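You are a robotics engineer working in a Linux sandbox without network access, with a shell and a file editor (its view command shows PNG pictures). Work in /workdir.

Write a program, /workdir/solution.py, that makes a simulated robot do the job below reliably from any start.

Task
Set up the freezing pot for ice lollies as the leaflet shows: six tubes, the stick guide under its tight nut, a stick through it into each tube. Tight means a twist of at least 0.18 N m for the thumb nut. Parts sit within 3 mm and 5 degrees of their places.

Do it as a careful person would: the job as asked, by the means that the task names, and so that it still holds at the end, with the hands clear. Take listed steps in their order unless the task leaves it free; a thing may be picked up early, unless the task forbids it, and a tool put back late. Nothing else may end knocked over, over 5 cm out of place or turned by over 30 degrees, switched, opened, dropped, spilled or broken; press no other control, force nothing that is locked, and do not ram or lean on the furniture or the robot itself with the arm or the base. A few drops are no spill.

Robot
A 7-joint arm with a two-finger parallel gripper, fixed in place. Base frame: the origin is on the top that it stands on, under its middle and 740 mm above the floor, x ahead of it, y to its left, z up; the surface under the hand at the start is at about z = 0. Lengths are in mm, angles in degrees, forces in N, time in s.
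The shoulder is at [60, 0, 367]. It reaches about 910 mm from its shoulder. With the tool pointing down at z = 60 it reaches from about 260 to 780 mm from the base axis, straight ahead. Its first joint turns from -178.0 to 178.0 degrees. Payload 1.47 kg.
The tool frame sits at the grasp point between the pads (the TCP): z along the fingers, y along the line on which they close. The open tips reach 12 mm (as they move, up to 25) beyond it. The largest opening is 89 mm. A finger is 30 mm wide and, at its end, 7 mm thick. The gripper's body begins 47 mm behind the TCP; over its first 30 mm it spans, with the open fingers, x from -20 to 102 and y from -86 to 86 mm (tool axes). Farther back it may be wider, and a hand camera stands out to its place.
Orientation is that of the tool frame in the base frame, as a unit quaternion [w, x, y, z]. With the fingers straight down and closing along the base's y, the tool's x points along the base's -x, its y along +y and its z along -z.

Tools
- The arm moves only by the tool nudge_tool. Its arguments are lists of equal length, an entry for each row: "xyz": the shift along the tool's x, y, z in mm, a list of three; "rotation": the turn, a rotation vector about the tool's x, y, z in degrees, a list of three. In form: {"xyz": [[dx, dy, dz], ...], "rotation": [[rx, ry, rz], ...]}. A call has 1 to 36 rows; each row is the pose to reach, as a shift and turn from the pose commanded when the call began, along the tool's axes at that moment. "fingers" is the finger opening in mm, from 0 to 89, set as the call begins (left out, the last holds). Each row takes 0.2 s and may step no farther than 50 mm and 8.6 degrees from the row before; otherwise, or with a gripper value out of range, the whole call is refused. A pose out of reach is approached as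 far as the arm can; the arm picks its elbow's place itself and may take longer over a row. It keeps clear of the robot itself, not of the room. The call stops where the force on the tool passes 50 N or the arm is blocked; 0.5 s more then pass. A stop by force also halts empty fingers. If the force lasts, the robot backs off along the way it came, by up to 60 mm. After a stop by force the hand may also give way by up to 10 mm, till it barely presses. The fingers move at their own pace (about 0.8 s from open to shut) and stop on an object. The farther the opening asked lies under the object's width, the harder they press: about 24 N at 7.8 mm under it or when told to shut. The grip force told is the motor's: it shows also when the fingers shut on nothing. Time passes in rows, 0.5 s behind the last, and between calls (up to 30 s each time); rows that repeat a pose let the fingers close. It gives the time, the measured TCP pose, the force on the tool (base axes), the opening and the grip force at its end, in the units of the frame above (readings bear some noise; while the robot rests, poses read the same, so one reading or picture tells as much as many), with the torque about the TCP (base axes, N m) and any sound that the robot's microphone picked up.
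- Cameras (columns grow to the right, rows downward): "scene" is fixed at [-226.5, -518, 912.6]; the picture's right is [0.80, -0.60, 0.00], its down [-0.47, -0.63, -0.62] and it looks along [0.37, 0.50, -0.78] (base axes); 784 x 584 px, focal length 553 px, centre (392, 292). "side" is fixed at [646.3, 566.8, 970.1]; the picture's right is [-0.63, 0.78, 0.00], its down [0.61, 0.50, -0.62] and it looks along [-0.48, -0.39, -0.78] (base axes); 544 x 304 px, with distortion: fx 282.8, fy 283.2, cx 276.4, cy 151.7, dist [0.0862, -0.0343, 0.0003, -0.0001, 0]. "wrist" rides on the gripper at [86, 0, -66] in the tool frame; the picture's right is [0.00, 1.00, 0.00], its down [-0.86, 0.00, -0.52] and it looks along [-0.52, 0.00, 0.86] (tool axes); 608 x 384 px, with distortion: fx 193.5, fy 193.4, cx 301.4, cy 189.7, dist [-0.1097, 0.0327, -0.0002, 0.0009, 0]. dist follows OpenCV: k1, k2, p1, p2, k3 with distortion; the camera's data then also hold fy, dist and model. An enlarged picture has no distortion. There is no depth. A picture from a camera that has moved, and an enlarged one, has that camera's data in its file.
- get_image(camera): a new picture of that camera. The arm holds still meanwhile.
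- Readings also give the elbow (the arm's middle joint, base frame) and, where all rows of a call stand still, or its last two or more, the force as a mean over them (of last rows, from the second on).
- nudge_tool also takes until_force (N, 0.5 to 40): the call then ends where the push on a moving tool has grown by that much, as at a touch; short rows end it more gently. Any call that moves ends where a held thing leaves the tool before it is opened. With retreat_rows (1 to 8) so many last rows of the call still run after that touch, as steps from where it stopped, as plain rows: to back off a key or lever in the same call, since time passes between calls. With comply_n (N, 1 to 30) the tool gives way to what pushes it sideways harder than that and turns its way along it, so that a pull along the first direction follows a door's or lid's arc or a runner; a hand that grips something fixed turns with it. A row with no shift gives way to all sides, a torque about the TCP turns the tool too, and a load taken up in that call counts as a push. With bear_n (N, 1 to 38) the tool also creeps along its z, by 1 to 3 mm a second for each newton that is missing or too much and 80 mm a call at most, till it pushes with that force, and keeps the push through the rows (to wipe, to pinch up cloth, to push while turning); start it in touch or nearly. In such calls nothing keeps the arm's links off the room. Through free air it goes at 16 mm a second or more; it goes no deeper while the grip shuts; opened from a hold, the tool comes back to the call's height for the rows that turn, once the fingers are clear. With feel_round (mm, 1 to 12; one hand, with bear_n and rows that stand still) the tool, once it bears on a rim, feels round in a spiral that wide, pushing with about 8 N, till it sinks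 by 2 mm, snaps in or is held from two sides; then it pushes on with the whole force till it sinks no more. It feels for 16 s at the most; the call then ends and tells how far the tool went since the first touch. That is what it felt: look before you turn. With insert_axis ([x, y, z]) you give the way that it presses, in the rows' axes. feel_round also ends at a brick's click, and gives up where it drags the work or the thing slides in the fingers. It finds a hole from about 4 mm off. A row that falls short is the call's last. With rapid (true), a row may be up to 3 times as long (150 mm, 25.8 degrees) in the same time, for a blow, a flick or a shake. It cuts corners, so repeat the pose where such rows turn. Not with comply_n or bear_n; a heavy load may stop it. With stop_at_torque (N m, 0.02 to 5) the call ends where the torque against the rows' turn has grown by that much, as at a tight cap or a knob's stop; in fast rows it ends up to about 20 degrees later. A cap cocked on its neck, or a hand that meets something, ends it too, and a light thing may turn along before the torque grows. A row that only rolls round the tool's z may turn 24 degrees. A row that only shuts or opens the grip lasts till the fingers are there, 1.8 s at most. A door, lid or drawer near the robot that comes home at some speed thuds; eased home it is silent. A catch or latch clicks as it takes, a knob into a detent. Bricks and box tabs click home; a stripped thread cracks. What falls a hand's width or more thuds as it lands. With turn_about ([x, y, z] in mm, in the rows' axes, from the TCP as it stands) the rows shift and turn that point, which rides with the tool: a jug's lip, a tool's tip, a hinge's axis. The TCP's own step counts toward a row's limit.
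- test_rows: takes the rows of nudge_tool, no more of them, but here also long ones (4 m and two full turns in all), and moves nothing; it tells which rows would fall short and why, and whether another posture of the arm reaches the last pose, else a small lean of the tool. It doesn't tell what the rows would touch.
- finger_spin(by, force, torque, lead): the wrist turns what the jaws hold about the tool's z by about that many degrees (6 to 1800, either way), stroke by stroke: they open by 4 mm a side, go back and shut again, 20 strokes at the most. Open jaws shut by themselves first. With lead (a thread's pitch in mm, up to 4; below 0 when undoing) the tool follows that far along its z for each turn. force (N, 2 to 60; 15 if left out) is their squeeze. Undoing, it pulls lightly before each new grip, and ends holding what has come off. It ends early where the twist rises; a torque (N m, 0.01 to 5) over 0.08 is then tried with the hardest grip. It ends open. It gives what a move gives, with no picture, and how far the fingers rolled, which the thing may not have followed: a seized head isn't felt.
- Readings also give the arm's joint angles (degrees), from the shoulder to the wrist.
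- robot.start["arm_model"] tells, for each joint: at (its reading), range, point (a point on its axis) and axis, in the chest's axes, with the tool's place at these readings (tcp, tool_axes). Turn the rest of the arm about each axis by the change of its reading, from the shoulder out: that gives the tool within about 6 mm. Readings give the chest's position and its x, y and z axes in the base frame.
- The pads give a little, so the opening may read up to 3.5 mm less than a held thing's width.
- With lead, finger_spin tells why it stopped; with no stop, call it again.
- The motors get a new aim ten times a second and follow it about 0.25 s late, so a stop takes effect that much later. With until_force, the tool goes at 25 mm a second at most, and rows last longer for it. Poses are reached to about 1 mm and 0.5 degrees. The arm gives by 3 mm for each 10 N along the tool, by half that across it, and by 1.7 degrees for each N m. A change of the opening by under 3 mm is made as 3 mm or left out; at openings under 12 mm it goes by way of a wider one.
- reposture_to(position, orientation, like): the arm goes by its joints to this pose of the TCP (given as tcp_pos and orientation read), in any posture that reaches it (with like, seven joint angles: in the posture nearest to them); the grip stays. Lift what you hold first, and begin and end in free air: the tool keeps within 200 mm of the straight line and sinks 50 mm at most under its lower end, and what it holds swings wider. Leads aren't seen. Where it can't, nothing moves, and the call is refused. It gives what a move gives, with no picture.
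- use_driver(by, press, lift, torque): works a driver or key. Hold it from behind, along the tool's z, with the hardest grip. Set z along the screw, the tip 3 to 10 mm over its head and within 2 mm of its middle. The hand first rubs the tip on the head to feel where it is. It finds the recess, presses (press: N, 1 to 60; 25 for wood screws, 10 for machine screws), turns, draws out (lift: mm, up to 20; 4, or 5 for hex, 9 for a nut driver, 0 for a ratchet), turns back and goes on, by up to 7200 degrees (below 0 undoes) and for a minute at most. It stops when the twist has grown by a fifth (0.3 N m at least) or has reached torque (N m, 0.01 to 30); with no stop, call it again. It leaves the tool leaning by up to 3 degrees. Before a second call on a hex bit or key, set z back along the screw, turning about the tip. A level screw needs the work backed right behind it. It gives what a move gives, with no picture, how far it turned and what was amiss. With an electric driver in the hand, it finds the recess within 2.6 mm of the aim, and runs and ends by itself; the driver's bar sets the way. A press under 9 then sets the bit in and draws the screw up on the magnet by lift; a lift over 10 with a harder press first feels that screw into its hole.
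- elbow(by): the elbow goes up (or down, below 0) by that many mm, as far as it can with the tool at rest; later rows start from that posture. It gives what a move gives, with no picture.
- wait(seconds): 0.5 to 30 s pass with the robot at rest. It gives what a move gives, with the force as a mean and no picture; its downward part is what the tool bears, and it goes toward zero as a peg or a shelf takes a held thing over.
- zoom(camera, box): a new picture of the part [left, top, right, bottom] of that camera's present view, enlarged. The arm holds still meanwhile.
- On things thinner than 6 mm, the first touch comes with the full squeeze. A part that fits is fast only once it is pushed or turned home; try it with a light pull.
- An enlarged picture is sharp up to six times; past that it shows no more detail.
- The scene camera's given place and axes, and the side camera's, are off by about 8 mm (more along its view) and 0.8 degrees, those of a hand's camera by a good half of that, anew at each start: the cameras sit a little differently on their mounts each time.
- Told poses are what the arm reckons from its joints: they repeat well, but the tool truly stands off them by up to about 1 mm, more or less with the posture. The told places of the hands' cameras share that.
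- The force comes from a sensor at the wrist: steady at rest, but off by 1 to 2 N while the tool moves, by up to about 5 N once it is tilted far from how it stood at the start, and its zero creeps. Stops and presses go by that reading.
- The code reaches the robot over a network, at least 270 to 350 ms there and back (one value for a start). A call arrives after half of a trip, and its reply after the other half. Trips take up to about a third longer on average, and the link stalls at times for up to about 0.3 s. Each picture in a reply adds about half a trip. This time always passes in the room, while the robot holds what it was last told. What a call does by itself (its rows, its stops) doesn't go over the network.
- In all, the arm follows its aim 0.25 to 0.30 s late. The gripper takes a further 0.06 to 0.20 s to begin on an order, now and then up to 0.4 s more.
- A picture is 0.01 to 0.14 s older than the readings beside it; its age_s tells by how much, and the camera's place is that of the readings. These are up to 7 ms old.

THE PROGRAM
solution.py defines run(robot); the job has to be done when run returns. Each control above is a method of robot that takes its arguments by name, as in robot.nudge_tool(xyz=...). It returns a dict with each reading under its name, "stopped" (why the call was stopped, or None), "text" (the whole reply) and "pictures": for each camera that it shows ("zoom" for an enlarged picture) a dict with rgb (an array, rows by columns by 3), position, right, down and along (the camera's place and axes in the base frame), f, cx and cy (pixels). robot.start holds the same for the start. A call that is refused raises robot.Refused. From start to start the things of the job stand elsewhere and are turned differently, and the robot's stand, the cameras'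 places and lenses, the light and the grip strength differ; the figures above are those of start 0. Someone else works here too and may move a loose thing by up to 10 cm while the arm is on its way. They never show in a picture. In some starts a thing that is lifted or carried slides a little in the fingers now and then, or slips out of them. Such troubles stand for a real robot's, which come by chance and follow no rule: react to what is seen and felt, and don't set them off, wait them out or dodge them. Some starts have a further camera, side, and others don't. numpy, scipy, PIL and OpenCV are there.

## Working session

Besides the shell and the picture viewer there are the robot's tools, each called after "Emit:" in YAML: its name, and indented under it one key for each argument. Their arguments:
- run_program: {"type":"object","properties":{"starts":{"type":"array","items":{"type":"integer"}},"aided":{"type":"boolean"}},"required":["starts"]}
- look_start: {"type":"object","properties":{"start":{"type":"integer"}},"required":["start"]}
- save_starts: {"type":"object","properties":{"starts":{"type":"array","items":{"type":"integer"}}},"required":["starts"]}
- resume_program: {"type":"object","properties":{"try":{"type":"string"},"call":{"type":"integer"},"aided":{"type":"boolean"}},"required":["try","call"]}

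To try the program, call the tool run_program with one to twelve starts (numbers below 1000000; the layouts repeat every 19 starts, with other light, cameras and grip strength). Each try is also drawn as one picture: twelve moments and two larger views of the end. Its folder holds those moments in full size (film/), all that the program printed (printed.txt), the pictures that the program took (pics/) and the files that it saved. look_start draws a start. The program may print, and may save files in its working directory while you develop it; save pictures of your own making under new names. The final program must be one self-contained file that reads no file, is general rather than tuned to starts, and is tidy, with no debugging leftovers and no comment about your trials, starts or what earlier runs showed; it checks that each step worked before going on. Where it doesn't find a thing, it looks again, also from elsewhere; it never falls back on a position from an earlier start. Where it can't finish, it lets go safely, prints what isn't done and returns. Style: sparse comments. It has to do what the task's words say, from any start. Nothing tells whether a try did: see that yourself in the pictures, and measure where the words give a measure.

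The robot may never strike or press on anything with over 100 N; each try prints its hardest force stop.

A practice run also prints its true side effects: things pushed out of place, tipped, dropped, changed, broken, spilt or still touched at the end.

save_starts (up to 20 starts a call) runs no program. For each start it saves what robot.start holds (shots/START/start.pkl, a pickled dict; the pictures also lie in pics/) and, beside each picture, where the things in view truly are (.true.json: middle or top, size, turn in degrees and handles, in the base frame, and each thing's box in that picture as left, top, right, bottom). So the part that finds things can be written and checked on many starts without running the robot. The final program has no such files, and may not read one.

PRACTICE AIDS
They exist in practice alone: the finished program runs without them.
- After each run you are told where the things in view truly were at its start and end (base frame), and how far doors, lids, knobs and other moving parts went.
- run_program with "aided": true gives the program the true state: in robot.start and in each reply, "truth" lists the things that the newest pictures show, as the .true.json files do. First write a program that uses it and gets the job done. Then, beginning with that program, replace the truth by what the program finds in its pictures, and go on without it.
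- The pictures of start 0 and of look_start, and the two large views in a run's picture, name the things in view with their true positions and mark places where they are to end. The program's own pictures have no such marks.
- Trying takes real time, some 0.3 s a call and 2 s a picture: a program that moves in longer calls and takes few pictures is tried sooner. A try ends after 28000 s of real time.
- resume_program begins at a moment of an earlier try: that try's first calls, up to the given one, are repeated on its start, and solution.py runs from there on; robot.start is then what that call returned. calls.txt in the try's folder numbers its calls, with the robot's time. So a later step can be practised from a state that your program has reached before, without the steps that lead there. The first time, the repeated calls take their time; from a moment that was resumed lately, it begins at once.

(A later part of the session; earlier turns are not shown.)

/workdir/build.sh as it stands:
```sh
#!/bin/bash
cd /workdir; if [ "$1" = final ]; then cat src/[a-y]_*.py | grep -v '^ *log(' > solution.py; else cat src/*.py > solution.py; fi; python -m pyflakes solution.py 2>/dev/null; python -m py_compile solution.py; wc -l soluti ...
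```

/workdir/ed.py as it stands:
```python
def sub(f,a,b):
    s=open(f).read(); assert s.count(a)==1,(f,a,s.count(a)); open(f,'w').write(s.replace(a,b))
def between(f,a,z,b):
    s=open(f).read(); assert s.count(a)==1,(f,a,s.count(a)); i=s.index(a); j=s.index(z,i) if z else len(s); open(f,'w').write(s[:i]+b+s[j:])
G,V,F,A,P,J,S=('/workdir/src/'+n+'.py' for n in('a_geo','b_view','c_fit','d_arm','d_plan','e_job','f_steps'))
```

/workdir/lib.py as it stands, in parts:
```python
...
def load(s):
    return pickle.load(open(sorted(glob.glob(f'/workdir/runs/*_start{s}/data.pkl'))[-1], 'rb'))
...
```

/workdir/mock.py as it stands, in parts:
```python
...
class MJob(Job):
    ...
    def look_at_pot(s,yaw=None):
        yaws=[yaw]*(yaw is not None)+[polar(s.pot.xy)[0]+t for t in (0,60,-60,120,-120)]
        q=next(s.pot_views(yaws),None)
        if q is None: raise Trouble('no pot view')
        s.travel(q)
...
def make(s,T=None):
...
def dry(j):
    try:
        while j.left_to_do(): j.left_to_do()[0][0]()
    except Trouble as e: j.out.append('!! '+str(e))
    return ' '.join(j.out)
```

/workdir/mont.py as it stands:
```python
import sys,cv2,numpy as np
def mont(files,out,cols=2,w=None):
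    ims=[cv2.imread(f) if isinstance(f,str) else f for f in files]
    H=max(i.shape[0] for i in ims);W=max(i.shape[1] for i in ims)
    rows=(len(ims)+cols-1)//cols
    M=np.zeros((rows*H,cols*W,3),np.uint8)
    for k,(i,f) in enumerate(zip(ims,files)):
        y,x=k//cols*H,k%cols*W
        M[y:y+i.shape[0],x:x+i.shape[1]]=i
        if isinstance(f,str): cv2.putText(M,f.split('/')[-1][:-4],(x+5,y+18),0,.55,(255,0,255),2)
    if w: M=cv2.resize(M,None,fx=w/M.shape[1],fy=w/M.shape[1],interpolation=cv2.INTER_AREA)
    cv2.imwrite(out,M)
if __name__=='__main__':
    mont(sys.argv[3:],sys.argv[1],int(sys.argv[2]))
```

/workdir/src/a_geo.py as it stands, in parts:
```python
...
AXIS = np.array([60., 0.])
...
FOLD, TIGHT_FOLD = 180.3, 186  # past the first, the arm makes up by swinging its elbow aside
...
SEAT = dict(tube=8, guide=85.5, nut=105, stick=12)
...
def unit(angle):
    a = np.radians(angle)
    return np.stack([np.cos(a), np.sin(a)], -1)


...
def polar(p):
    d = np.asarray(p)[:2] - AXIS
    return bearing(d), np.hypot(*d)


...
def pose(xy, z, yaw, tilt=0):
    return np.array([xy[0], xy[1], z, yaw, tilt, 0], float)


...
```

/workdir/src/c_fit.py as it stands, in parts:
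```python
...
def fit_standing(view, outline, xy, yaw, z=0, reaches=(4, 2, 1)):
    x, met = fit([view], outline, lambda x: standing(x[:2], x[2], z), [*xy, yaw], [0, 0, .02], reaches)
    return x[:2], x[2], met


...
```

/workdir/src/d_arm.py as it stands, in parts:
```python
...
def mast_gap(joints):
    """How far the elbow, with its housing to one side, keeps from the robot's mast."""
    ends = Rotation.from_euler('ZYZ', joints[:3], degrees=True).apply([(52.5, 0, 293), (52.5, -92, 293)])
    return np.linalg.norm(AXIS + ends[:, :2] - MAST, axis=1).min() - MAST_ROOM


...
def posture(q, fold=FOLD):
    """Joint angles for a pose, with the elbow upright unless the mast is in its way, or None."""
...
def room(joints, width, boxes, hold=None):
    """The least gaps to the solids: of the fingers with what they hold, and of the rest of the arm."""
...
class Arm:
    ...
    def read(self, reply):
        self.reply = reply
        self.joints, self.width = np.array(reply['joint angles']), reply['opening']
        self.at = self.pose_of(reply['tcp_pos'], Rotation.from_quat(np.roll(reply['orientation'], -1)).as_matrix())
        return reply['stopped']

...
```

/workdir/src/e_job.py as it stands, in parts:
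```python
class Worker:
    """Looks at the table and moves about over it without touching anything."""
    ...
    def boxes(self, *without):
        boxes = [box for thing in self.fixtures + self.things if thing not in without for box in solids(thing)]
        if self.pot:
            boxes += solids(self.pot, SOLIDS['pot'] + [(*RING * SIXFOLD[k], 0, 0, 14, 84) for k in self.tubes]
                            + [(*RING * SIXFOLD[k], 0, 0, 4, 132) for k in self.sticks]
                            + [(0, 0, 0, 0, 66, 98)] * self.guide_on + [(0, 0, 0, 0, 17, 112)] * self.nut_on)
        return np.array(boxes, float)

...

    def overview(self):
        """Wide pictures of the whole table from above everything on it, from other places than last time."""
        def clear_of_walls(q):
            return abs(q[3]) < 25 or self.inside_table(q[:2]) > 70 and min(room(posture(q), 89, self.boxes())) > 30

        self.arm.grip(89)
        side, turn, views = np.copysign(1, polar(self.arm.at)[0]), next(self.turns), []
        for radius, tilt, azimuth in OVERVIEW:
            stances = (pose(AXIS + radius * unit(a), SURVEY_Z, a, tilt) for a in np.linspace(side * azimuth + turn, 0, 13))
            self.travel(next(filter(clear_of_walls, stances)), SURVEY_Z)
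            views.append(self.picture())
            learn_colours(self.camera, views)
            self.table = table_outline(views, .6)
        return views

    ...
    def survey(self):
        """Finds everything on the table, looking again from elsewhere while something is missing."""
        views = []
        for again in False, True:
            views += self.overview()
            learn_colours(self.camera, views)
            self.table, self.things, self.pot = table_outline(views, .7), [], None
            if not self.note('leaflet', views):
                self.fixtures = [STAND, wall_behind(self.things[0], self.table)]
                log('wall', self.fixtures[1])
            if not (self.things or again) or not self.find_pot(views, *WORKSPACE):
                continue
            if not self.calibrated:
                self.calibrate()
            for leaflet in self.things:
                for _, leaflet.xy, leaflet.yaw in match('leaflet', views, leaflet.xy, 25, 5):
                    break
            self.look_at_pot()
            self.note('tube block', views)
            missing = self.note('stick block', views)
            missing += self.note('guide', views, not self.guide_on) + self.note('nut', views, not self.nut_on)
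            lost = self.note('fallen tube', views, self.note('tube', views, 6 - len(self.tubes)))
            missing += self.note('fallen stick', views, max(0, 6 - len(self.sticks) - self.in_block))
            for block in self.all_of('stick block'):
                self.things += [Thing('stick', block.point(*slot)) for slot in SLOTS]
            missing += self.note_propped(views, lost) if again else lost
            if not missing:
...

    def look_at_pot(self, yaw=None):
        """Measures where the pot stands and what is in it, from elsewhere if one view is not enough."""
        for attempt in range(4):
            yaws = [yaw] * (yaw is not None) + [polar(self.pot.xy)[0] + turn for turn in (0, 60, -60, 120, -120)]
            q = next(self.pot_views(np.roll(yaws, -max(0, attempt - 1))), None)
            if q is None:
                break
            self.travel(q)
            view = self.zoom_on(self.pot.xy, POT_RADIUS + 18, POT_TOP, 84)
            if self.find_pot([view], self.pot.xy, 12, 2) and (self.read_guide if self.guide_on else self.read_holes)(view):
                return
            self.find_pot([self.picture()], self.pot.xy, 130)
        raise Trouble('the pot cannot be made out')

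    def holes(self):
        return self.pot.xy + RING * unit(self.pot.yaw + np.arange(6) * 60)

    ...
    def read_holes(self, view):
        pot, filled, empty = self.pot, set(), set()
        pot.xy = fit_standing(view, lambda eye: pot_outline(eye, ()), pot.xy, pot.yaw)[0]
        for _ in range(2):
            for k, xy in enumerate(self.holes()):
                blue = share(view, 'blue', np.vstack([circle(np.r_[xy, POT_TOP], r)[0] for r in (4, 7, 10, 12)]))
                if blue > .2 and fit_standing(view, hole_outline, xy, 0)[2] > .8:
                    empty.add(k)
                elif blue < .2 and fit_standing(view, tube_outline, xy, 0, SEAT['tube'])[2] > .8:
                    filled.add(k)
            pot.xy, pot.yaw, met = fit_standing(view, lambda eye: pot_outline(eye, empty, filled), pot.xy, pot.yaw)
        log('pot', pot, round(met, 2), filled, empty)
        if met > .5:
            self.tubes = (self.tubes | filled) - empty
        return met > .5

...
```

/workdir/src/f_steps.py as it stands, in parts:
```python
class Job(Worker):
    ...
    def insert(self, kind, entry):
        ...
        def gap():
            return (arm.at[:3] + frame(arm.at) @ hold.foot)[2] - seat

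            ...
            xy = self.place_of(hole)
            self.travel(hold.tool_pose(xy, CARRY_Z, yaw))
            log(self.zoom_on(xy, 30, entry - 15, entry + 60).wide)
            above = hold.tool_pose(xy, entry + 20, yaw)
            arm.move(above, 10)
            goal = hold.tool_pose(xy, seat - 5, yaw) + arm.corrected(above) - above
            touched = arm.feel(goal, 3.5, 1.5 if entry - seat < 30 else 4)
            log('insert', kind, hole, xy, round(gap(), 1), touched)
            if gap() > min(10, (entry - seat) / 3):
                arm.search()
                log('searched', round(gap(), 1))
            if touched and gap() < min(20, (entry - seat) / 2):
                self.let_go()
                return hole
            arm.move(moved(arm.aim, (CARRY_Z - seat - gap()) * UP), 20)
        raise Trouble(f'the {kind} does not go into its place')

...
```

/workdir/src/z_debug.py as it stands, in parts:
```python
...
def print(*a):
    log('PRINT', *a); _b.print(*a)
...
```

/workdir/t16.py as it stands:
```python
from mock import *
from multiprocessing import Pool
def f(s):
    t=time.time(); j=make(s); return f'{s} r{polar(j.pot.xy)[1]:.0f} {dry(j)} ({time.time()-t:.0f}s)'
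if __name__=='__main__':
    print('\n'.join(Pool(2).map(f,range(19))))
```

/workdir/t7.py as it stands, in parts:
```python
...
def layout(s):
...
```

```bash
cd /workdir && cat > t42.py <<'E'
import pickle,numpy as np
R=pickle.load(open('/tmp/holes.pkl','rb'))
# label: a hole is truly empty at a look if a later look of the same run reads it empty; filled if an earlier look read it filled
from collections import defaultdict
by=defaultdict(list)
for r in R: by[r[0],r[2]].append(r)
E,F,U=[],[],[]
for key,rs in by.items():
    for n,r in enumerate(rs):
        if any(x[9] for x in rs[n:]): E.append(r)
        elif any(x[8] for x in rs[:n+1]): F.append(r)
        else: U.append(r)
print(len(E),len(F),len(U))
h=lambda a:np.histogram(a,np.arange(0,1.11,.1))[0]
print('empty, blue',h([r[4] for r in E]))
print('filled, blue',h([r[4] for r in F]))
print('empty tube met',h([r[5] for r in E]))
print('empty lowblue tube met',h([r[5] for r in E if r[4]<.2]))
print('filled tube met',h([r[5] for r in F]))
print('filled offset',np.percentile([r[6] for r in F if r[5]>.6],[50,90,99,100]))
for r in E:
    if r[4]<.2 and r[5]>.55: print('E',r[:4],np.round(r[4:8],2))
for r in U: print('U',r[:4],np.round(r[4:8],2))
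E
python t42.py | cut -c1-150 | head -90
```

```text
2251 1927 28
empty, blue [  6   2  21  62 137 408 591 360 273 351  40]
filled, blue [1905   18    4    0    0    0    0    0    0    0    0]
empty tube met [   6   58  120  171  417 1011  385   65   15    3    0]
empty lowblue tube met [0 0 4 1 0 0 2 0 1 0 0]
filled tube met [   2    0    2    4    8   11    9   10   25   26 1830]
filled offset [0.61644423 1.22626951 1.76298798 5.58214494]
E ('021_start82', 23, 1, ['insert', 'fit_tube']) [0.09 0.81 7.72 1.  ]
E ('021_start82', 23, 5, ['insert', 'fit_tube']) [0.02 0.61 2.14 1.  ]
E ('021_start82', 25, 5, ['fit_tube', 'work']) [0.02 0.64 2.92 1.  ]
U ('021_start77', 42, 5, ['fit_tube', 'work']) [0.   1.   1.33 0.61]
U ('021_start79', 33, 2, ['insert', 'fit_tube']) [0.22 0.61 2.19 1.  ]
U ('021_start79', 47, 5, ['insert', 'fit_tube']) [0.04 0.31 0.47 0.28]
U ('021_start79', 49, 5, ['fit_tube', 'work']) [0.   1.   0.96 0.64]
U ('021_start82', 13, 0, ['survey', 'work']) [0.03 0.58 2.21 1.  ]
U ('021_start82', 15, 0, ['insert', 'fit_tube']) [0.01 0.58 1.84 1.  ]
U ('021_start82', 17, 0, ['fit_tube', 'work']) [0.02 0.64 2.28 1.  ]
U ('021_start82', 19, 0, ['insert', 'fit_tube']) [0.02 0.61 2.15 1.  ]
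U ('021_start82', 21, 0, ['fit_tube', 'work']) [0.02 0.69 2.58 1.  ]
U ('021_start82', 23, 0, ['insert', 'fit_tube']) [0.04 0.81 5.72 1.  ]
U ('021_start82', 25, 0, ['fit_tube', 'work']) [0.07 0.72 6.13 1.  ]
U ('021_start82', 27, 0, ['insert', 'fit_tube']) [0.01 0.64 2.31 1.  ]
U ('021_start82', 28, 0, ['insert', 'fit_tube']) [0.01 0.5  0.95 1.  ]
U ('021_start82', 30, 0, ['fit_tube', 'work']) [0.03 0.44 1.35 1.  ]
U ('021_start82', 32, 0, ['insert', 'fit_tube']) [0.01 0.75 3.75 1.  ]
U ('021_start82', 34, 0, ['fit_tube', 'work']) [0.03 0.78 4.56 1.  ]
U ('021_start82', 36, 0, ['insert', 'fit_tube']) [0.17 0.64 5.62 1.  ]
U ('021_start90', 51, 4, ['fit_tube', 'work']) [0.   1.   0.28 0.58]
U ('021_start90', 21, 5, ['fit_tube', 'work']) [0.   1.   0.68 0.61]
U ('026_start102', 35, 1, ['insert', 'fit_tube']) [0.11 0.19 5.26 0.36]
U ('035_start168', 37, 0, ['fit_tube', 'work']) [0.   0.72 1.11 0.5 ]
U ('035_start168', 46, 0, ['survey', 'work']) [0.   0.75 1.06 0.53]
U ('035_start168', 55, 0, ['survey', 'work']) [0.   0.67 1.12 0.53]
U ('035_start168', 68, 0, ['survey', 'work']) [0.   0.72 1.08 0.5 ]
U ('035_start168', 77, 0, ['survey', 'work']) [0.   0.64 1.05 0.56]
U ('035_start168', 90, 0, ['survey', 'work']) [0.   0.69 1.09 0.5 ]
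U ('035_start168', 99, 0, ['survey', 'work']) [0.   0.75 1.04 0.58]
U ('035_start168', 112, 0, ['survey', 'work']) [0.   0.72 1.03 0.53]
```

```bash
cd /workdir && cat >> t42.py <<'E'
print('=====')
print('filled hole met',h([r[7] for r in F]))
print('empty hole met',h([r[7] for r in E]))
d=lambda r:r[5]-r[7]
hh=lambda a:np.histogram(a,np.arange(-1,1.01,.1))[0]
print('filled diff',hh([d(r) for r in F]))
print('empty diff',hh([d(r) for r in E]))
for r in F:
    if d(r)<.1 or r[5]<.6: print('F',r[:4],np.round(r[4:8],2))
E
python t42.py | sed -n '/=====/,$p' | cut -c1-150 | head -70
cat > t43.py <<'E'
from lib import *
from PIL import Image
D=pickle.load(open('runs/021_start82/data.pkl','rb'))
Image.fromarray(np.hstack([D['log'][i]['pic']['rgb'] for i in (13,23)])).save('/tmp/a.png')
E
python t43.py
```

```text
=====
filled hole met [   1    2    4   11   59  667 1016   70   12   12   73]
empty hole met [   0    0    0    3    0    0    1    3    4    5 2235]
filled diff [   0    0    0    0    0    2    2    3   14   17   85    9   76 1008
  600  106    4    1    0    0]
empty diff [   6   58  112  170  418 1012  389   65   16    5    0    0    0    0
    0    0    0    0    0    0]
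F ('021_start100', 64, 3, ['insert', 'fit_guide']) [0.02 0.36 2.   0.72]
F ('021_start77', 61, 0, ['insert', 'fit_guide']) [0.   1.   0.97 1.  ]
F ('021_start77', 55, 1, ['fit_tube', 'work']) [0.   1.   0.42 1.  ]
F ('021_start77', 57, 1, ['insert', 'fit_tube']) [0.   1.   0.42 0.97]
F ('021_start77', 59, 1, ['fit_tube', 'work']) [0.   1.   0.34 1.  ]
F ('021_start77', 61, 3, ['insert', 'fit_guide']) [0.   0.72 0.92 0.78]
F ('021_start79', 103, 0, ['insert', 'fit_guide']) [0.   0.92 0.31 0.94]
F ('021_start79', 91, 1, ['fit_tube', 'work']) [0.   1.   0.75 1.  ]
F ('021_start79', 49, 2, ['fit_tube', 'work']) [0.   1.   0.13 0.94]
F ('021_start80', 35, 4, ['insert', 'fit_tube']) [0.1  0.67 0.47 0.64]
F ('021_start82', 41, 0, ['insert', 'fit_guide']) [0.   1.   0.87 1.  ]
F ('021_start82', 36, 1, ['insert', 'fit_tube']) [0.   0.36 1.1  0.33]
F ('021_start82', 32, 2, ['insert', 'fit_tube']) [0.   0.67 1.22 0.64]
F ('021_start82', 36, 4, ['insert', 'fit_tube']) [0.   1.   0.16 1.  ]
F ('021_start82', 38, 4, ['fit_tube', 'work']) [0.   1.   0.36 1.  ]
F ('021_start82', 34, 5, ['fit_tube', 'work']) [0.   1.   0.62 1.  ]
F ('021_start90', 17, 1, ['fit_tube', 'work']) [0.   1.   0.26 1.  ]
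F ('021_start90', 21, 1, ['fit_tube', 'work']) [0.   1.   0.22 1.  ]
F ('021_start90', 30, 1, ['survey', 'work']) [0.   1.   0.22 1.  ]
F ('021_start90', 39, 1, ['survey', 'work']) [0.   1.   0.22 1.  ]
F ('021_start90', 43, 1, ['fit_tube', 'work']) [0.   1.   0.26 1.  ]
F ('021_start90', 45, 1, ['insert', 'fit_tube']) [0.   0.53 0.32 0.58]
F ('021_start90', 60, 1, ['survey', 'work']) [0.   1.   0.14 1.  ]
F ('021_start90', 62, 1, ['insert', 'fit_tube']) [0.   0.08 7.34 0.28]
F ('021_start90', 66, 1, ['insert', 'fit_guide']) [0.   1.   0.01 1.  ]
F ('021_start90', 67, 1, ['insert', 'fit_guide']) [0.   1.   0.02 1.  ]
F ('021_start90', 51, 2, ['fit_tube', 'work']) [0.   1.   0.89 1.  ]
F ('021_start90', 64, 4, ['fit_tube', 'work']) [0.   1.   0.22 0.97]
F ('021_start90', 66, 4, ['insert', 'fit_guide']) [0.   0.86 0.78 0.92]
F ('021_start90', 67, 4, ['insert', 'fit_guide']) [0.   0.83 1.04 0.86]
F ('021_start90', 49, 5, ['insert', 'fit_tube']) [0.   0.44 0.54 0.61]
F ('022_start109', 17, 1, ['fit_tube', 'work']) [0.   1.   0.74 1.  ]
F ('022_start109', 21, 1, ['fit_tube', 'work']) [0.   1.   0.75 1.  ]
F ('022_start109', 25, 1, ['fit_tube', 'work']) [0.   1.   0.82 1.  ]
F ('022_start109', 27, 1, ['insert', 'fit_tube']) [0.   0.5  1.03 0.64]
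F ('022_start109', 42, 1, ['survey', 'work']) [0.   1.   0.98 1.  ]
F ('022_start109', 51, 1, ['survey', 'work']) [0. 1. 1. 1.]
F ('022_start109', 60, 1, ['survey', 'work']) [0.   1.   1.01 1.  ]
F ('022_start109', 69, 1, ['survey', 'work']) [0. 1. 1. 1.]
F ('022_start109', 78, 1, ['survey', 'work']) [0.   1.   1.02 1.  ]
F ('022_start109', 31, 2, ['insert', 'fit_tube']) [0.   1.   0.73 1.  ]
F ('022_start109', 33, 2, ['fit_tube', 'work']) [0.   1.   0.41 1.  ]
F ('022_start109', 31, 5, ['insert', 'fit_tube']) [0.   0.5  1.72 0.58]
F ('023_start107', 81, 3, ['fit_tube', 'work']) [0.   1.   0.21 1.  ]
F ('024_start96', 122, 0, ['fit_tube', 'work']) [0.  1.  0.3 1. ]
F ('025_start101', 101, 0, ['insert', 'fit_guide']) [0.   1.   0.23 1.  ]
F ('025_start101', 62, 1, ['insert', 'fit_tube']) [0.   0.42 1.65 0.33]
F ('025_start105', 29, 2, ['fit_tube', 'work']) [0.   1.   0.46 1.  ]
F ('025_start105', 23, 4, ['insert', 'fit_tube']) [0.   0.56 1.17 0.64]
F ('025_start105', 35, 4, ['insert', 'fit_tube']) [0.   0.47 1.31 0.64]
F ('025_start105', 50, 4, ['insert', 'fit_guide']) [0.   0.5  2.56 0.47]
F ('025_start106', 39, 3, ['insert', 'fit_guide']) [0.   0.69 0.92 0.86]
F ('025_start112', 39, 0, ['insert', 'fit_guide']) [0.   1.   0.66 1.  ]
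F ('025_start112', 37, 1, ['fit_tube', 'work']) [0.   1.   0.84 1.  ]
F ('025_start115', 39, 3, ['insert', 'fit_guide']) [0.   0.61 1.55 0.83]
F ('025_start115', 27, 4, ['insert', 'fit_tube']) [0.05 0.39 1.92 0.61]
F ('025_start128', 17, 1, ['fit_tube', 'work']) [0.  1.  0.1 1. ]
F ('025_start128', 21, 1, ['fit_tube', 'work']) [0.   1.   0.14 1.  ]
F ('025_start128', 25, 1, ['fit_tube', 'work']) [0.   1.   0.16 1.  ]
F ('025_start128', 27, 1, ['insert', 'fit_tube']) [0.04 0.56 0.79 0.64]
F ('025_start128', 35, 1, ['insert', 'fit_tube']) [0.   0.08 1.56 0.33]
F ('025_start128', 39, 1, ['insert', 'fit_guide']) [0.   1.   0.17 1.  ]
F ('025_start128', 40, 1, ['insert', 'fit_guide']) [0.   1.   0.17 1.  ]
```

View /tmp/a.png

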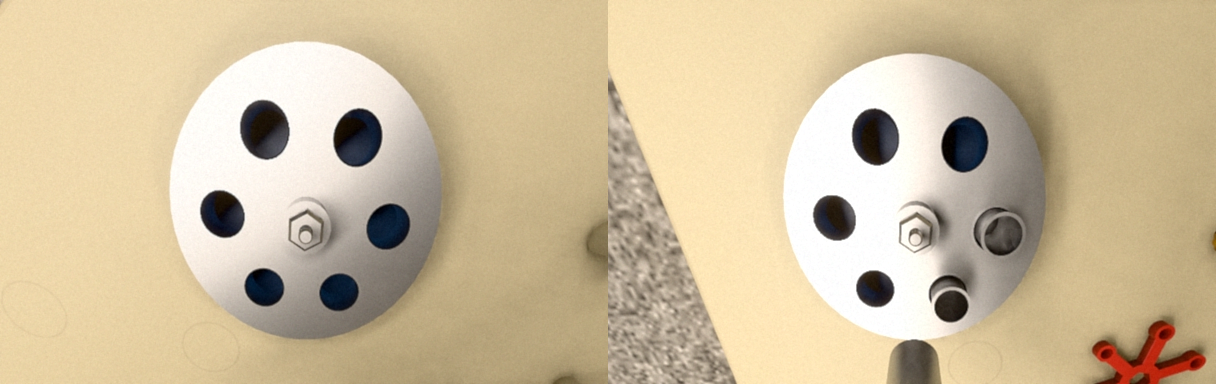

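```bash
cd /workdir && cat > /tmp/e.py <<'E'
from ed import *
sub(J,'''                if blue > .2 and fit_standing(view, hole_outline, xy, 0)[2] > .8:
                    empty.add(k)
                elif blue < .2 and fit_standing(view, tube_outline, xy, 0, SEAT['tube'])[2] > .8:
                    filled.add(k)
''','''                as_hole = fit_standing(view, hole_outline, xy, 0)[2]
                mouth, _, as_tube = fit_standing(view, tube_outline, xy, 0, SEAT['tube'])
                if blue > .2 and as_hole > .8:
                    empty.add(k)
                elif blue < .2 and as_tube > max(.6, as_hole - .1) and np.linalg.norm(mouth - xy) < 3.5:
                    filled.add(k)
''')
sub(J,'''    def overview(self):
        """Wide pictures of the whole table from above everything on it, from other places than last time."""''','''    def overview(self, turn):
        """Wide pictures of the whole table from above everything on it."""''')
sub(J,"side, turn, views = np.copysign(1, polar(self.arm.at)[0]), next(self.turns), []","side, views = np.copysign(1, polar(self.arm.at)[0]), []")
sub(J,"            views += self.overview()\n","            turn = next(self.turns)\n            views += self.overview(turn)\n")
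sub(J,"            self.look_at_pot()\n","            self.look_at_pot(polar(self.pot.xy)[0] + 3 * turn)\n")
sub(J,"def look_at_pot(self, yaw=None):","def look_at_pot(self, yaw):")
sub(J,"yaws = [yaw] * (yaw is not None) + [polar","yaws = [yaw] + [polar")
E
python /tmp/e.py; grep -n "overview\|look_at_pot" mock.py dev/*.py | head; for k in tube guide nut stick; do echo $k; cat runs/0[23]*_start*/log.txt | grep "^insert $k" | sed -E 's/.*\] ([-0-9.]+) (True|False)/\1/' | python -c "
import sys,numpy as np
a=np.array([float(x) for x in sys.stdin.read().split()]); print(len(a),np.sort(a)[:5],np.percentile(a,[10,50,90]),np.sort(a)[-22:])"; done; grep -h -A3 "^insert guide" runs/0[23]*/log.txt | grep searched
```

```text
mock.py:22:    def look_at_pot(s,yaw=None):
dev/reach.py:16:            job.look_at_pot = None
tube
231 [-1.7 -1.1 -1.1 -1.  -0.9] [-0.5 -0.1  0.5] [ 0.6  0.6  0.6  0.6  0.8  0.9  1.1  1.2  1.3  1.6  2.1  3.3  5.6 12.2
 14.2 15.4 16.7 22.5 22.9 41.4 44.4 50.8]
guide
33 [-0.2 -0.1 -0.1  0.   0. ] [0.  0.3 6.7] [0.1 0.1 0.1 0.1 0.2 0.3 0.3 0.4 0.4 0.5 0.6 0.7 0.9 1.  1.4 1.9 2.3 2.3
 7.8 8.  8.4 9.3]
nut
29 [0.  0.  0.1 0.4 0.4] [0.34 4.7  6.06] [3.6 3.6 4.  4.3 4.3 4.3 4.6 4.7 5.  5.  5.1 5.2 5.2 5.5 5.6 5.7 5.8 6.
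 6.  6.3 6.3 6.6]
stick
168 [-1.  -0.9 -0.7 -0.6 -0.6] [-0.5 -0.2  0.3] [ 0.2  0.2  0.2  0.2  0.3  0.3  0.3  0.4  0.5  0.6  0.6  0.7  0.7  0.7
  0.9  1.4  2.1 11.8 12.2 30.4 49.7 53.1]
searched 2.5
```

```bash
cd /workdir && python - <<'E'
from ed import *
sub(S,"if gap() > min(10, (entry - seat) / 3):","if gap() > min(10, (entry - seat) / 5):")
E
cat mock.py; cat > t44.py <<'E'
from mock import *
import traceback
T=layout(11)
for t in T:
    if t.kind=='pot': print(t); t.xy=np.array([317.,-18])
j=make(11,T)
orig=Worker.travel
def tr(s,q,lowest=None):
    try: orig(s,q,lowest)
    except Trouble:
        print('FROM',s.arm.at,s.arm.joints,'TO',q,posture(q,TIGHT_FOLD),s.hold,s.arm.width); 
        b=s.boxes(); print(room(s.arm.joints,s.arm.width,b,s.hold),room(posture(q,TIGHT_FOLD),s.arm.width,b,s.hold),mast_gap(s.arm.joints),mast_gap(posture(q,TIGHT_FOLD)))
        traceback.print_stack(limit=6); raise
Worker.travel=tr
print(dry(j))
E
OMP_NUM_THREADS=1 python t44.py
```

```text
# kinematic dry run of the whole job on true layouts (no pictures)
import lib
from lib import *
lib.log=lambda *a: None
class Fake:
    class Refused(Exception): pass
    def __init__(s,st): s.start=st
from t7 import layout
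class MArm(Arm):
    def rows(s,poses,**o):
        for q in poses:
            j=posture(q)
            if j is not None: s.joints=j
        s.at=s.aim=np.array(poses[-1]); s.reply=dict(stopped=None,wrist_torque=[0,0,0])
        if 'fingers' in o: s.width=o['fingers']
    def swing(s,j): s.joints=j; s.at=s.aim=s.pose_of(*chain(j)[:2])
    def feel(s,q,force=4,step=4): s.rows([moved(q,UP*{3.5:5,2.5:4}.get(force,0))]); return force==3.5
class MJob(Job):
    def look_at(s,t): pass
    def zoom_on(s,*a): return type('V',(),dict(wide=0))
    def open_end(s,t): return t.yaw
    def look_at_pot(s,yaw=None):
        yaws=[yaw]*(yaw is not None)+[polar(s.pot.xy)[0]+t for t in (0,60,-60,120,-120)]
        q=next(s.pot_views(yaws),None)
        if q is None: raise Trouble('no pot view')
        s.travel(q)
    def hover(s,thing,options):
        g=super().hover(thing,options); s.g=g; return g
    def pick(s,thing,options=grasps):
        grip=s.arm.grip; s.arm.grip=lambda w: grip(w or GRIPS[s.g.grip][1])
        super().pick(thing,options); g=s.g; del s.arm.grip
        s.out.append(f"{g.grip[0] if g.grip[0]!='f' else 'F'}{g.pose[4]:.0f}".replace('0','',int(g.pose[4]==0))); return g
    def fit_tube(s): s.tubes.add(s.insert('tube',84))
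    def fit_guide(s): s.insert('guide',112); s.guide_on=True
    def fit_nut(s): s.insert('nut',112); s.nut_on=True
    def tighten_nut(s): s.out.append(f'T{s.turning_range()[1]}'); s.tight=True
    def fit_stick(s): s.sticks.add(s.insert('stick',112))
def make(s,T=None):
    j=MJob(Fake(pickle.load(open(f'shots/{s}/start.pkl','rb')))); j.arm=MArm(j.robot); j.out=[]
    j.arm.swing(posture(pose((410,0),350,0)))
    j.table=np.array([[-100,-800],[850,-800],[850,800],[-100,800]],np.float32)[:,None]
    for th in T or layout(s):
        if th.kind=='pot': j.pot=th
        else: j.things.append(th)
    n={1:-135,6:180,2:45,3:-45,5:-45,9:-45,14:-45,16:-45,18:-45,10:-45,11:-45}.get(s,0); d={1:235,6:225}.get(s,700)
    j.fixtures=[STAND,Thing('wall',AXIS+d*unit(n),n-90)]
    return j
def dry(j):
    try:
        while j.left_to_do(): j.left_to_do()[0][0]()
    except Trouble as e: j.out.append('!! '+str(e))
    return ' '.join(j.out)
Thing(kind='pot', xy=array([373., -18.]), yaw=-134.0, z=0.0, slope=0.0, doubtful=False)
FROM [262.03  -3.16 192.15 -64.01  10.     0.  ] [-10.32  -9.68  -0.   179.41 -62.02   9.12 114.98] TO [550.   -16.   181.77 350.     0.     0.  ] [ -1.87  15.71  -0.   122.97  -0.    41.32   8.13] None 38.7
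(np.float64(3.7493373154394156), np.float64(41.17998738336681)) (np.float64(81.30462035492083), np.float64(104.9060971607629)) 148.15021666445656 254.18531128077228
t10 !! there is no clear way  File "<string>", line 1378, in take
  File "/workdir/mock.py", line 31, in pick
    super().pick(thing,options); g=s.g; del s.arm.grip
  File "<string>", line 1214, in pick
  File "/workdir/mock.py", line 28, in hover
    g=super().hover(thing,options); s.g=g; return g
  File "<string>", line 1190, in hover
  File "/workdir/t44.py", line 13, in tr
    traceback.print_stack(limit=6); raise
```

```bash
cd /workdir && cat >> t44.py <<'E'
print([ (t.kind,t.xy,t.yaw) for t in j.things if t.kind!='stick'])
b=j.boxes()
for box in b:
    r=room(j.arm.joints,j.arm.width,box[None],None)
    if min(r)<45: print(box,r)
for z in (222,252,282,312,342):
  for r in (202,260,310,330):
    q=pose(AXIS+r*unit(-1),z,-64,10); J=posture(q); print(z,r,None if J is None else np.round(room(J,38.7,b)))
E
OMP_NUM_THREADS=1 python t44.py 2>&1 | tail -32
```

```text
  File "/workdir/t44.py", line 13, in tr
    traceback.print_stack(limit=6); raise
Thing(kind='pot', xy=array([373., -18.]), yaw=-134.0, z=0.0, slope=0.0, doubtful=False)
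FROM [262.03  -3.16 192.15 -64.01  10.     0.  ] [-10.32  -9.68  -0.   179.41 -62.02   9.12 114.98] TO [550.   -16.   181.77 350.     0.     0.  ] [ -1.87  15.71  -0.   122.97  -0.    41.32   8.13] None 38.7
(np.float64(3.7493373154394156), np.float64(41.17998738336681)) (np.float64(81.30462035492083), np.float64(104.9060971607629)) 148.15021666445656 254.18531128077228
t10 !! there is no clear way
[('tube', array([677., -41.]), 140.0), ('tube', array([373., 346.]), 9.0), ('tube', array([536., 337.]), 31.0), ('tube', array([550., -16.]), -48.0), ('tube', array([528., 409.]), -140.0), ('guide', array([ 268., -235.]), -134.0), ('nut', array([352., 225.]), -174.0), ('leaflet', array([ 486., -314.]), -129.0)]
[ 317.  -18. -134.    0.    0.   90.   58.] (np.float64(7.863959467612062), np.float64(78.54031934171678))
[ 317.  -18. -134.    0.    0.   15.   86.] (np.float64(7.525865008787143), np.float64(57.520298877841654))
[ 317.  -18. -134.    0.    0.   11.   98.] (np.float64(11.525865008787143), np.float64(48.576301776323945))
[ 317.  -18. -134.    0.    0.    4.  112.] (np.float64(18.525865008787143), np.float64(41.17998738336681))
[ 262.66   -4.45 -134.      0.      0.     14.     84.  ] (np.float64(3.7493373154394156), np.float64(52.54031934171681))
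222 202 [78. 96.]
222 260 [ 86. 150.]
222 310 [ 87. 155.]
222 330 [ 94. 158.]
252 202 [ 88. 109.]
252 260 [115. 160.]
252 310 [116. 185.]
252 330 [122. 187.]
282 202 [106. 127.]
282 260 [145. 174.]
282 310 [146. 215.]
282 330 [150. 217.]
312 202 [125. 149.]
312 260 [169. 191.]
312 310 [175. 232.]
312 330 [179. 247.]
342 202 [137. 172.]
342 260 [189. 210.]
342 310 [205. 249.]
342 330 [208. 265.]
```

```bash
cd /workdir && sed -i 's/            j=posture(q)$/            j=posture(q,TIGHT_FOLD)/' mock.py && grep -H "^#.*left the tool" runs/*/log.txt | sed -E 's/runs\///; s/\/log.txt//; s/F\[.*//' | cut -c1-170; echo; grep -c "" runs/03[15]*/printed.txt | head -20
```

```text
016_start51:#49 85s move<pick<take<fit_tube [286.1,403.7,155.7,60.0,0.1,-0.2] 
021_start100:#70 115s move<pick<take<insert [357.4,83.7,182.4,9.9,-0.0,0.0] 
021_start100:#249 449s swing<travel<put_down<take<insert [329.0,-473.4,186.7,-60.5,-1.1,0.0] 
021_start79:#66 117s move<pick<take<insert [650.0,85.6,141.3,9.8,0.1,-0.1] 
021_start79:#146 262s swing<travel<look_at_pot<insert<fit_tube [538.4,347.7,273.3,11.8,0.5,0.1] 
021_start79:#259 463s move<pick<raise_up<take [447.1,-53.0,131.4,-7.9,50.1,0.2] 
021_start79:#300 537s move<pick<raise_up<take [398.2,-36.7,104.9,-2.9,0.1,-0.1] 
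022_start119:#67 116s move<pick<take<insert [451.6,-1.8,181.5,-0.0,0.2,0.1] 
022_start119:#127 224s swing<travel<look_at_pot<insert<fit_tube [380.0,126.3,248.5,13.6,0.0,0.2] 
022_start119:#166 294s move<pick<take<insert [513.8,275.3,170.0,29.9,0.0,0.1] 
022_start119:#449 812s grip<pick<raise_up<take [433.3,-46.5,30.7,-144.6,9.8,0.0] 
023_start111:#90 167s move<pick<stage [413.6,158.9,169.4,29.9,0.1,-0.0] 
024_start108:#60 104s move<pick<stage [155.7,341.7,144.1,79.8,0.0,-0.2] 
024_start113:#60 107s move<pick<stage [535.3,-120.2,148.1,-10.3,0.1,0.2] 
025_start101:#122 212s feel<insert<fit_tube<work [419.7,-213.5,116.7,-98.3,-0.2,-0.0] 
025_start101:#177 314s move<pick<take<insert [471.3,-628.0,156.8,-60.0,10.0,-0.1] 
025_start101:#258 469s move<pick<raise_up<take [451.3,-29.8,108.5,-3.0,50.3,0.3] 
025_start101:#366 674s move<pick<take<insert [481.0,6.6,119.4,-6.2,0.1,-0.1] 
025_start105:#157 303s move<pick<take<insert [308.3,20.1,83.3,31.7,-0.0,0.0] 
025_start128:#410 816s swing<travel<look_at_pot<insert<fit_stick [398.9,51.4,270.8,-103.5,18.7,0.1] 
025_start128:#466 930s move<lay_stick_down<back_off<work [360.5,384.3,116.1,51.9,50.0,-0.1] 
025_start97:#99 182s move<pick<take<insert [544.4,136.0,141.5,10.4,0.2,-0.0] 
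025_start97:#180 336s move<put_down<raise_up<take [424.1,304.7,53.0,39.9,-20.1,-0.1] 
025_start97:#243 453s move<put_down<take<insert [438.7,275.3,164.3,35.8,-40.0,-0.3] 
026_start102:#250 492s move<pick<pick<take [116.3,388.8,89.9,80.2,0.2,0.0] 
026_start99:#82 152s swing<travel<travel<look_at_pot<insert [311.9,340.0,248.6,65.3,0.2,-0.4] 
026_start99:#119 218s move<pick<pick<take [117.2,517.8,169.9,80.0,0.2,0.0] 
026_start99:#343 649s swing<travel<travel<put_down<take [288.3,-26.9,177.3,28.2,0.3,-0.3] 
026_start99:#586 1131s swing<travel<travel<look_at_pot<insert [389.7,-15.0,330.0,-13.9,-0.0,-0.6] 
026_start99:#758 1478s swing<travel<travel<look_at_pot<insert [462.7,-146.6,251.8,-19.9,49.7,0.2] 
028_start102:#128 242s move<put_down<step<work [74.6,420.3,95.5,87.7,-0.2,-0.0] 
028_start99:#168 303s move<pick<take<stand_nut [153.6,334.1,104.3,70.0,0.2,0.0] 
028_start99:#205 368s swing<travel<put_down<stand_nut<first [100.2,356.0,127.2,83.5,-0.1,-0.2] 
029_start102:#63 114s move<pick<stand_nut<first [37.4,526.1,89.0,62.3,54.7,-0.4] 
029_start102:#189 340s grip<check_nut<pick<take [111.5,456.7,56.4,79.9,0.3,0.4] 
030_start102:#65 119s swing<travel<stand_nut<first<work [-79.4,613.3,95.0,73.4,27.7,17.2] 
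031_start147:#398 917s move<pick<take<insert [60.6,-389.8,205.1,-90.3,-0.1,-0.2] 
035_start155:#83 149s move<pick<take<insert [625.3,16.3,151.7,0.0,-0.0,0.0] 

runs/031_start133/printed.txt:1
runs/031_start142/printed.txt:1
runs/031_start145/printed.txt:1
runs/031_start146/printed.txt:11
runs/031_start147/printed.txt:2
runs/031_start148/printed.txt:1
runs/031_start149/printed.txt:11
runs/031_start151/printed.txt:2
runs/035_start154/printed.txt:1
runs/035_start155/printed.txt:2
runs/035_start157/printed.txt:1
runs/035_start165/printed.txt:1
runs/035_start168/printed.txt:5
```

```bash
cd /workdir && ./build.sh && OMP_NUM_THREADS=1 timeout 550 python t16.py | cut -c1-150
```

```text
1616 solution.py
0 r334 t t-10 t t t F F50 t g n-20 n T160 s s s s s s (13s)
1 r513 t t t t10 t t g n T160 s s s s s s (12s)
2 r542 t t t t t F-20 F50 t g n-20 n T160 s s10 s10 s10 s20 s20 (13s)
3 r353 t t t t t t20 e g n T160 s s s s s s (12s)
4 r316 t t t t t t10 e g n T160 s s s s s s (12s)
5 r260 t10 t t t t t e g n T160 s10 s s s s s (14s)
6 r454 t t t t t10 t20 e g n T160 s s s s s s (12s)
7 r334 t t-10 t t t t30 g n T160 s s s s s s (12s)
8 r342 t t t t t t g n-10 n T160 s s s s s s (12s)
9 r386 t t t t t t g n10 n T160 s s s s s s (13s)
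10 r462 t t t10 t t t10 e g n T160 s s s s s s (12s)
11 r314 t t t t t t g n T160 s s s s s s (12s)
12 r364 t t t-10 t t t g n T160 s s s s s s (12s)
13 r321 t t t t t t g n T160 s s s-10 s s s (13s)
14 r215 t20 t-10 t10 t t t10 g n T160 s-20 s10 s10 s s s (13s)
15 r279 t t t t t t e-10 g n T160 s s s s s s (13s)
16 r428 t t t t t10 t g n T160 s s s-10 s s s-10 (13s)
17 r290 t t t t t t g n-20 n T160 s s s s s s (12s)
18 r344 t t t t t t g n T160 s s s s s s (12s)
```

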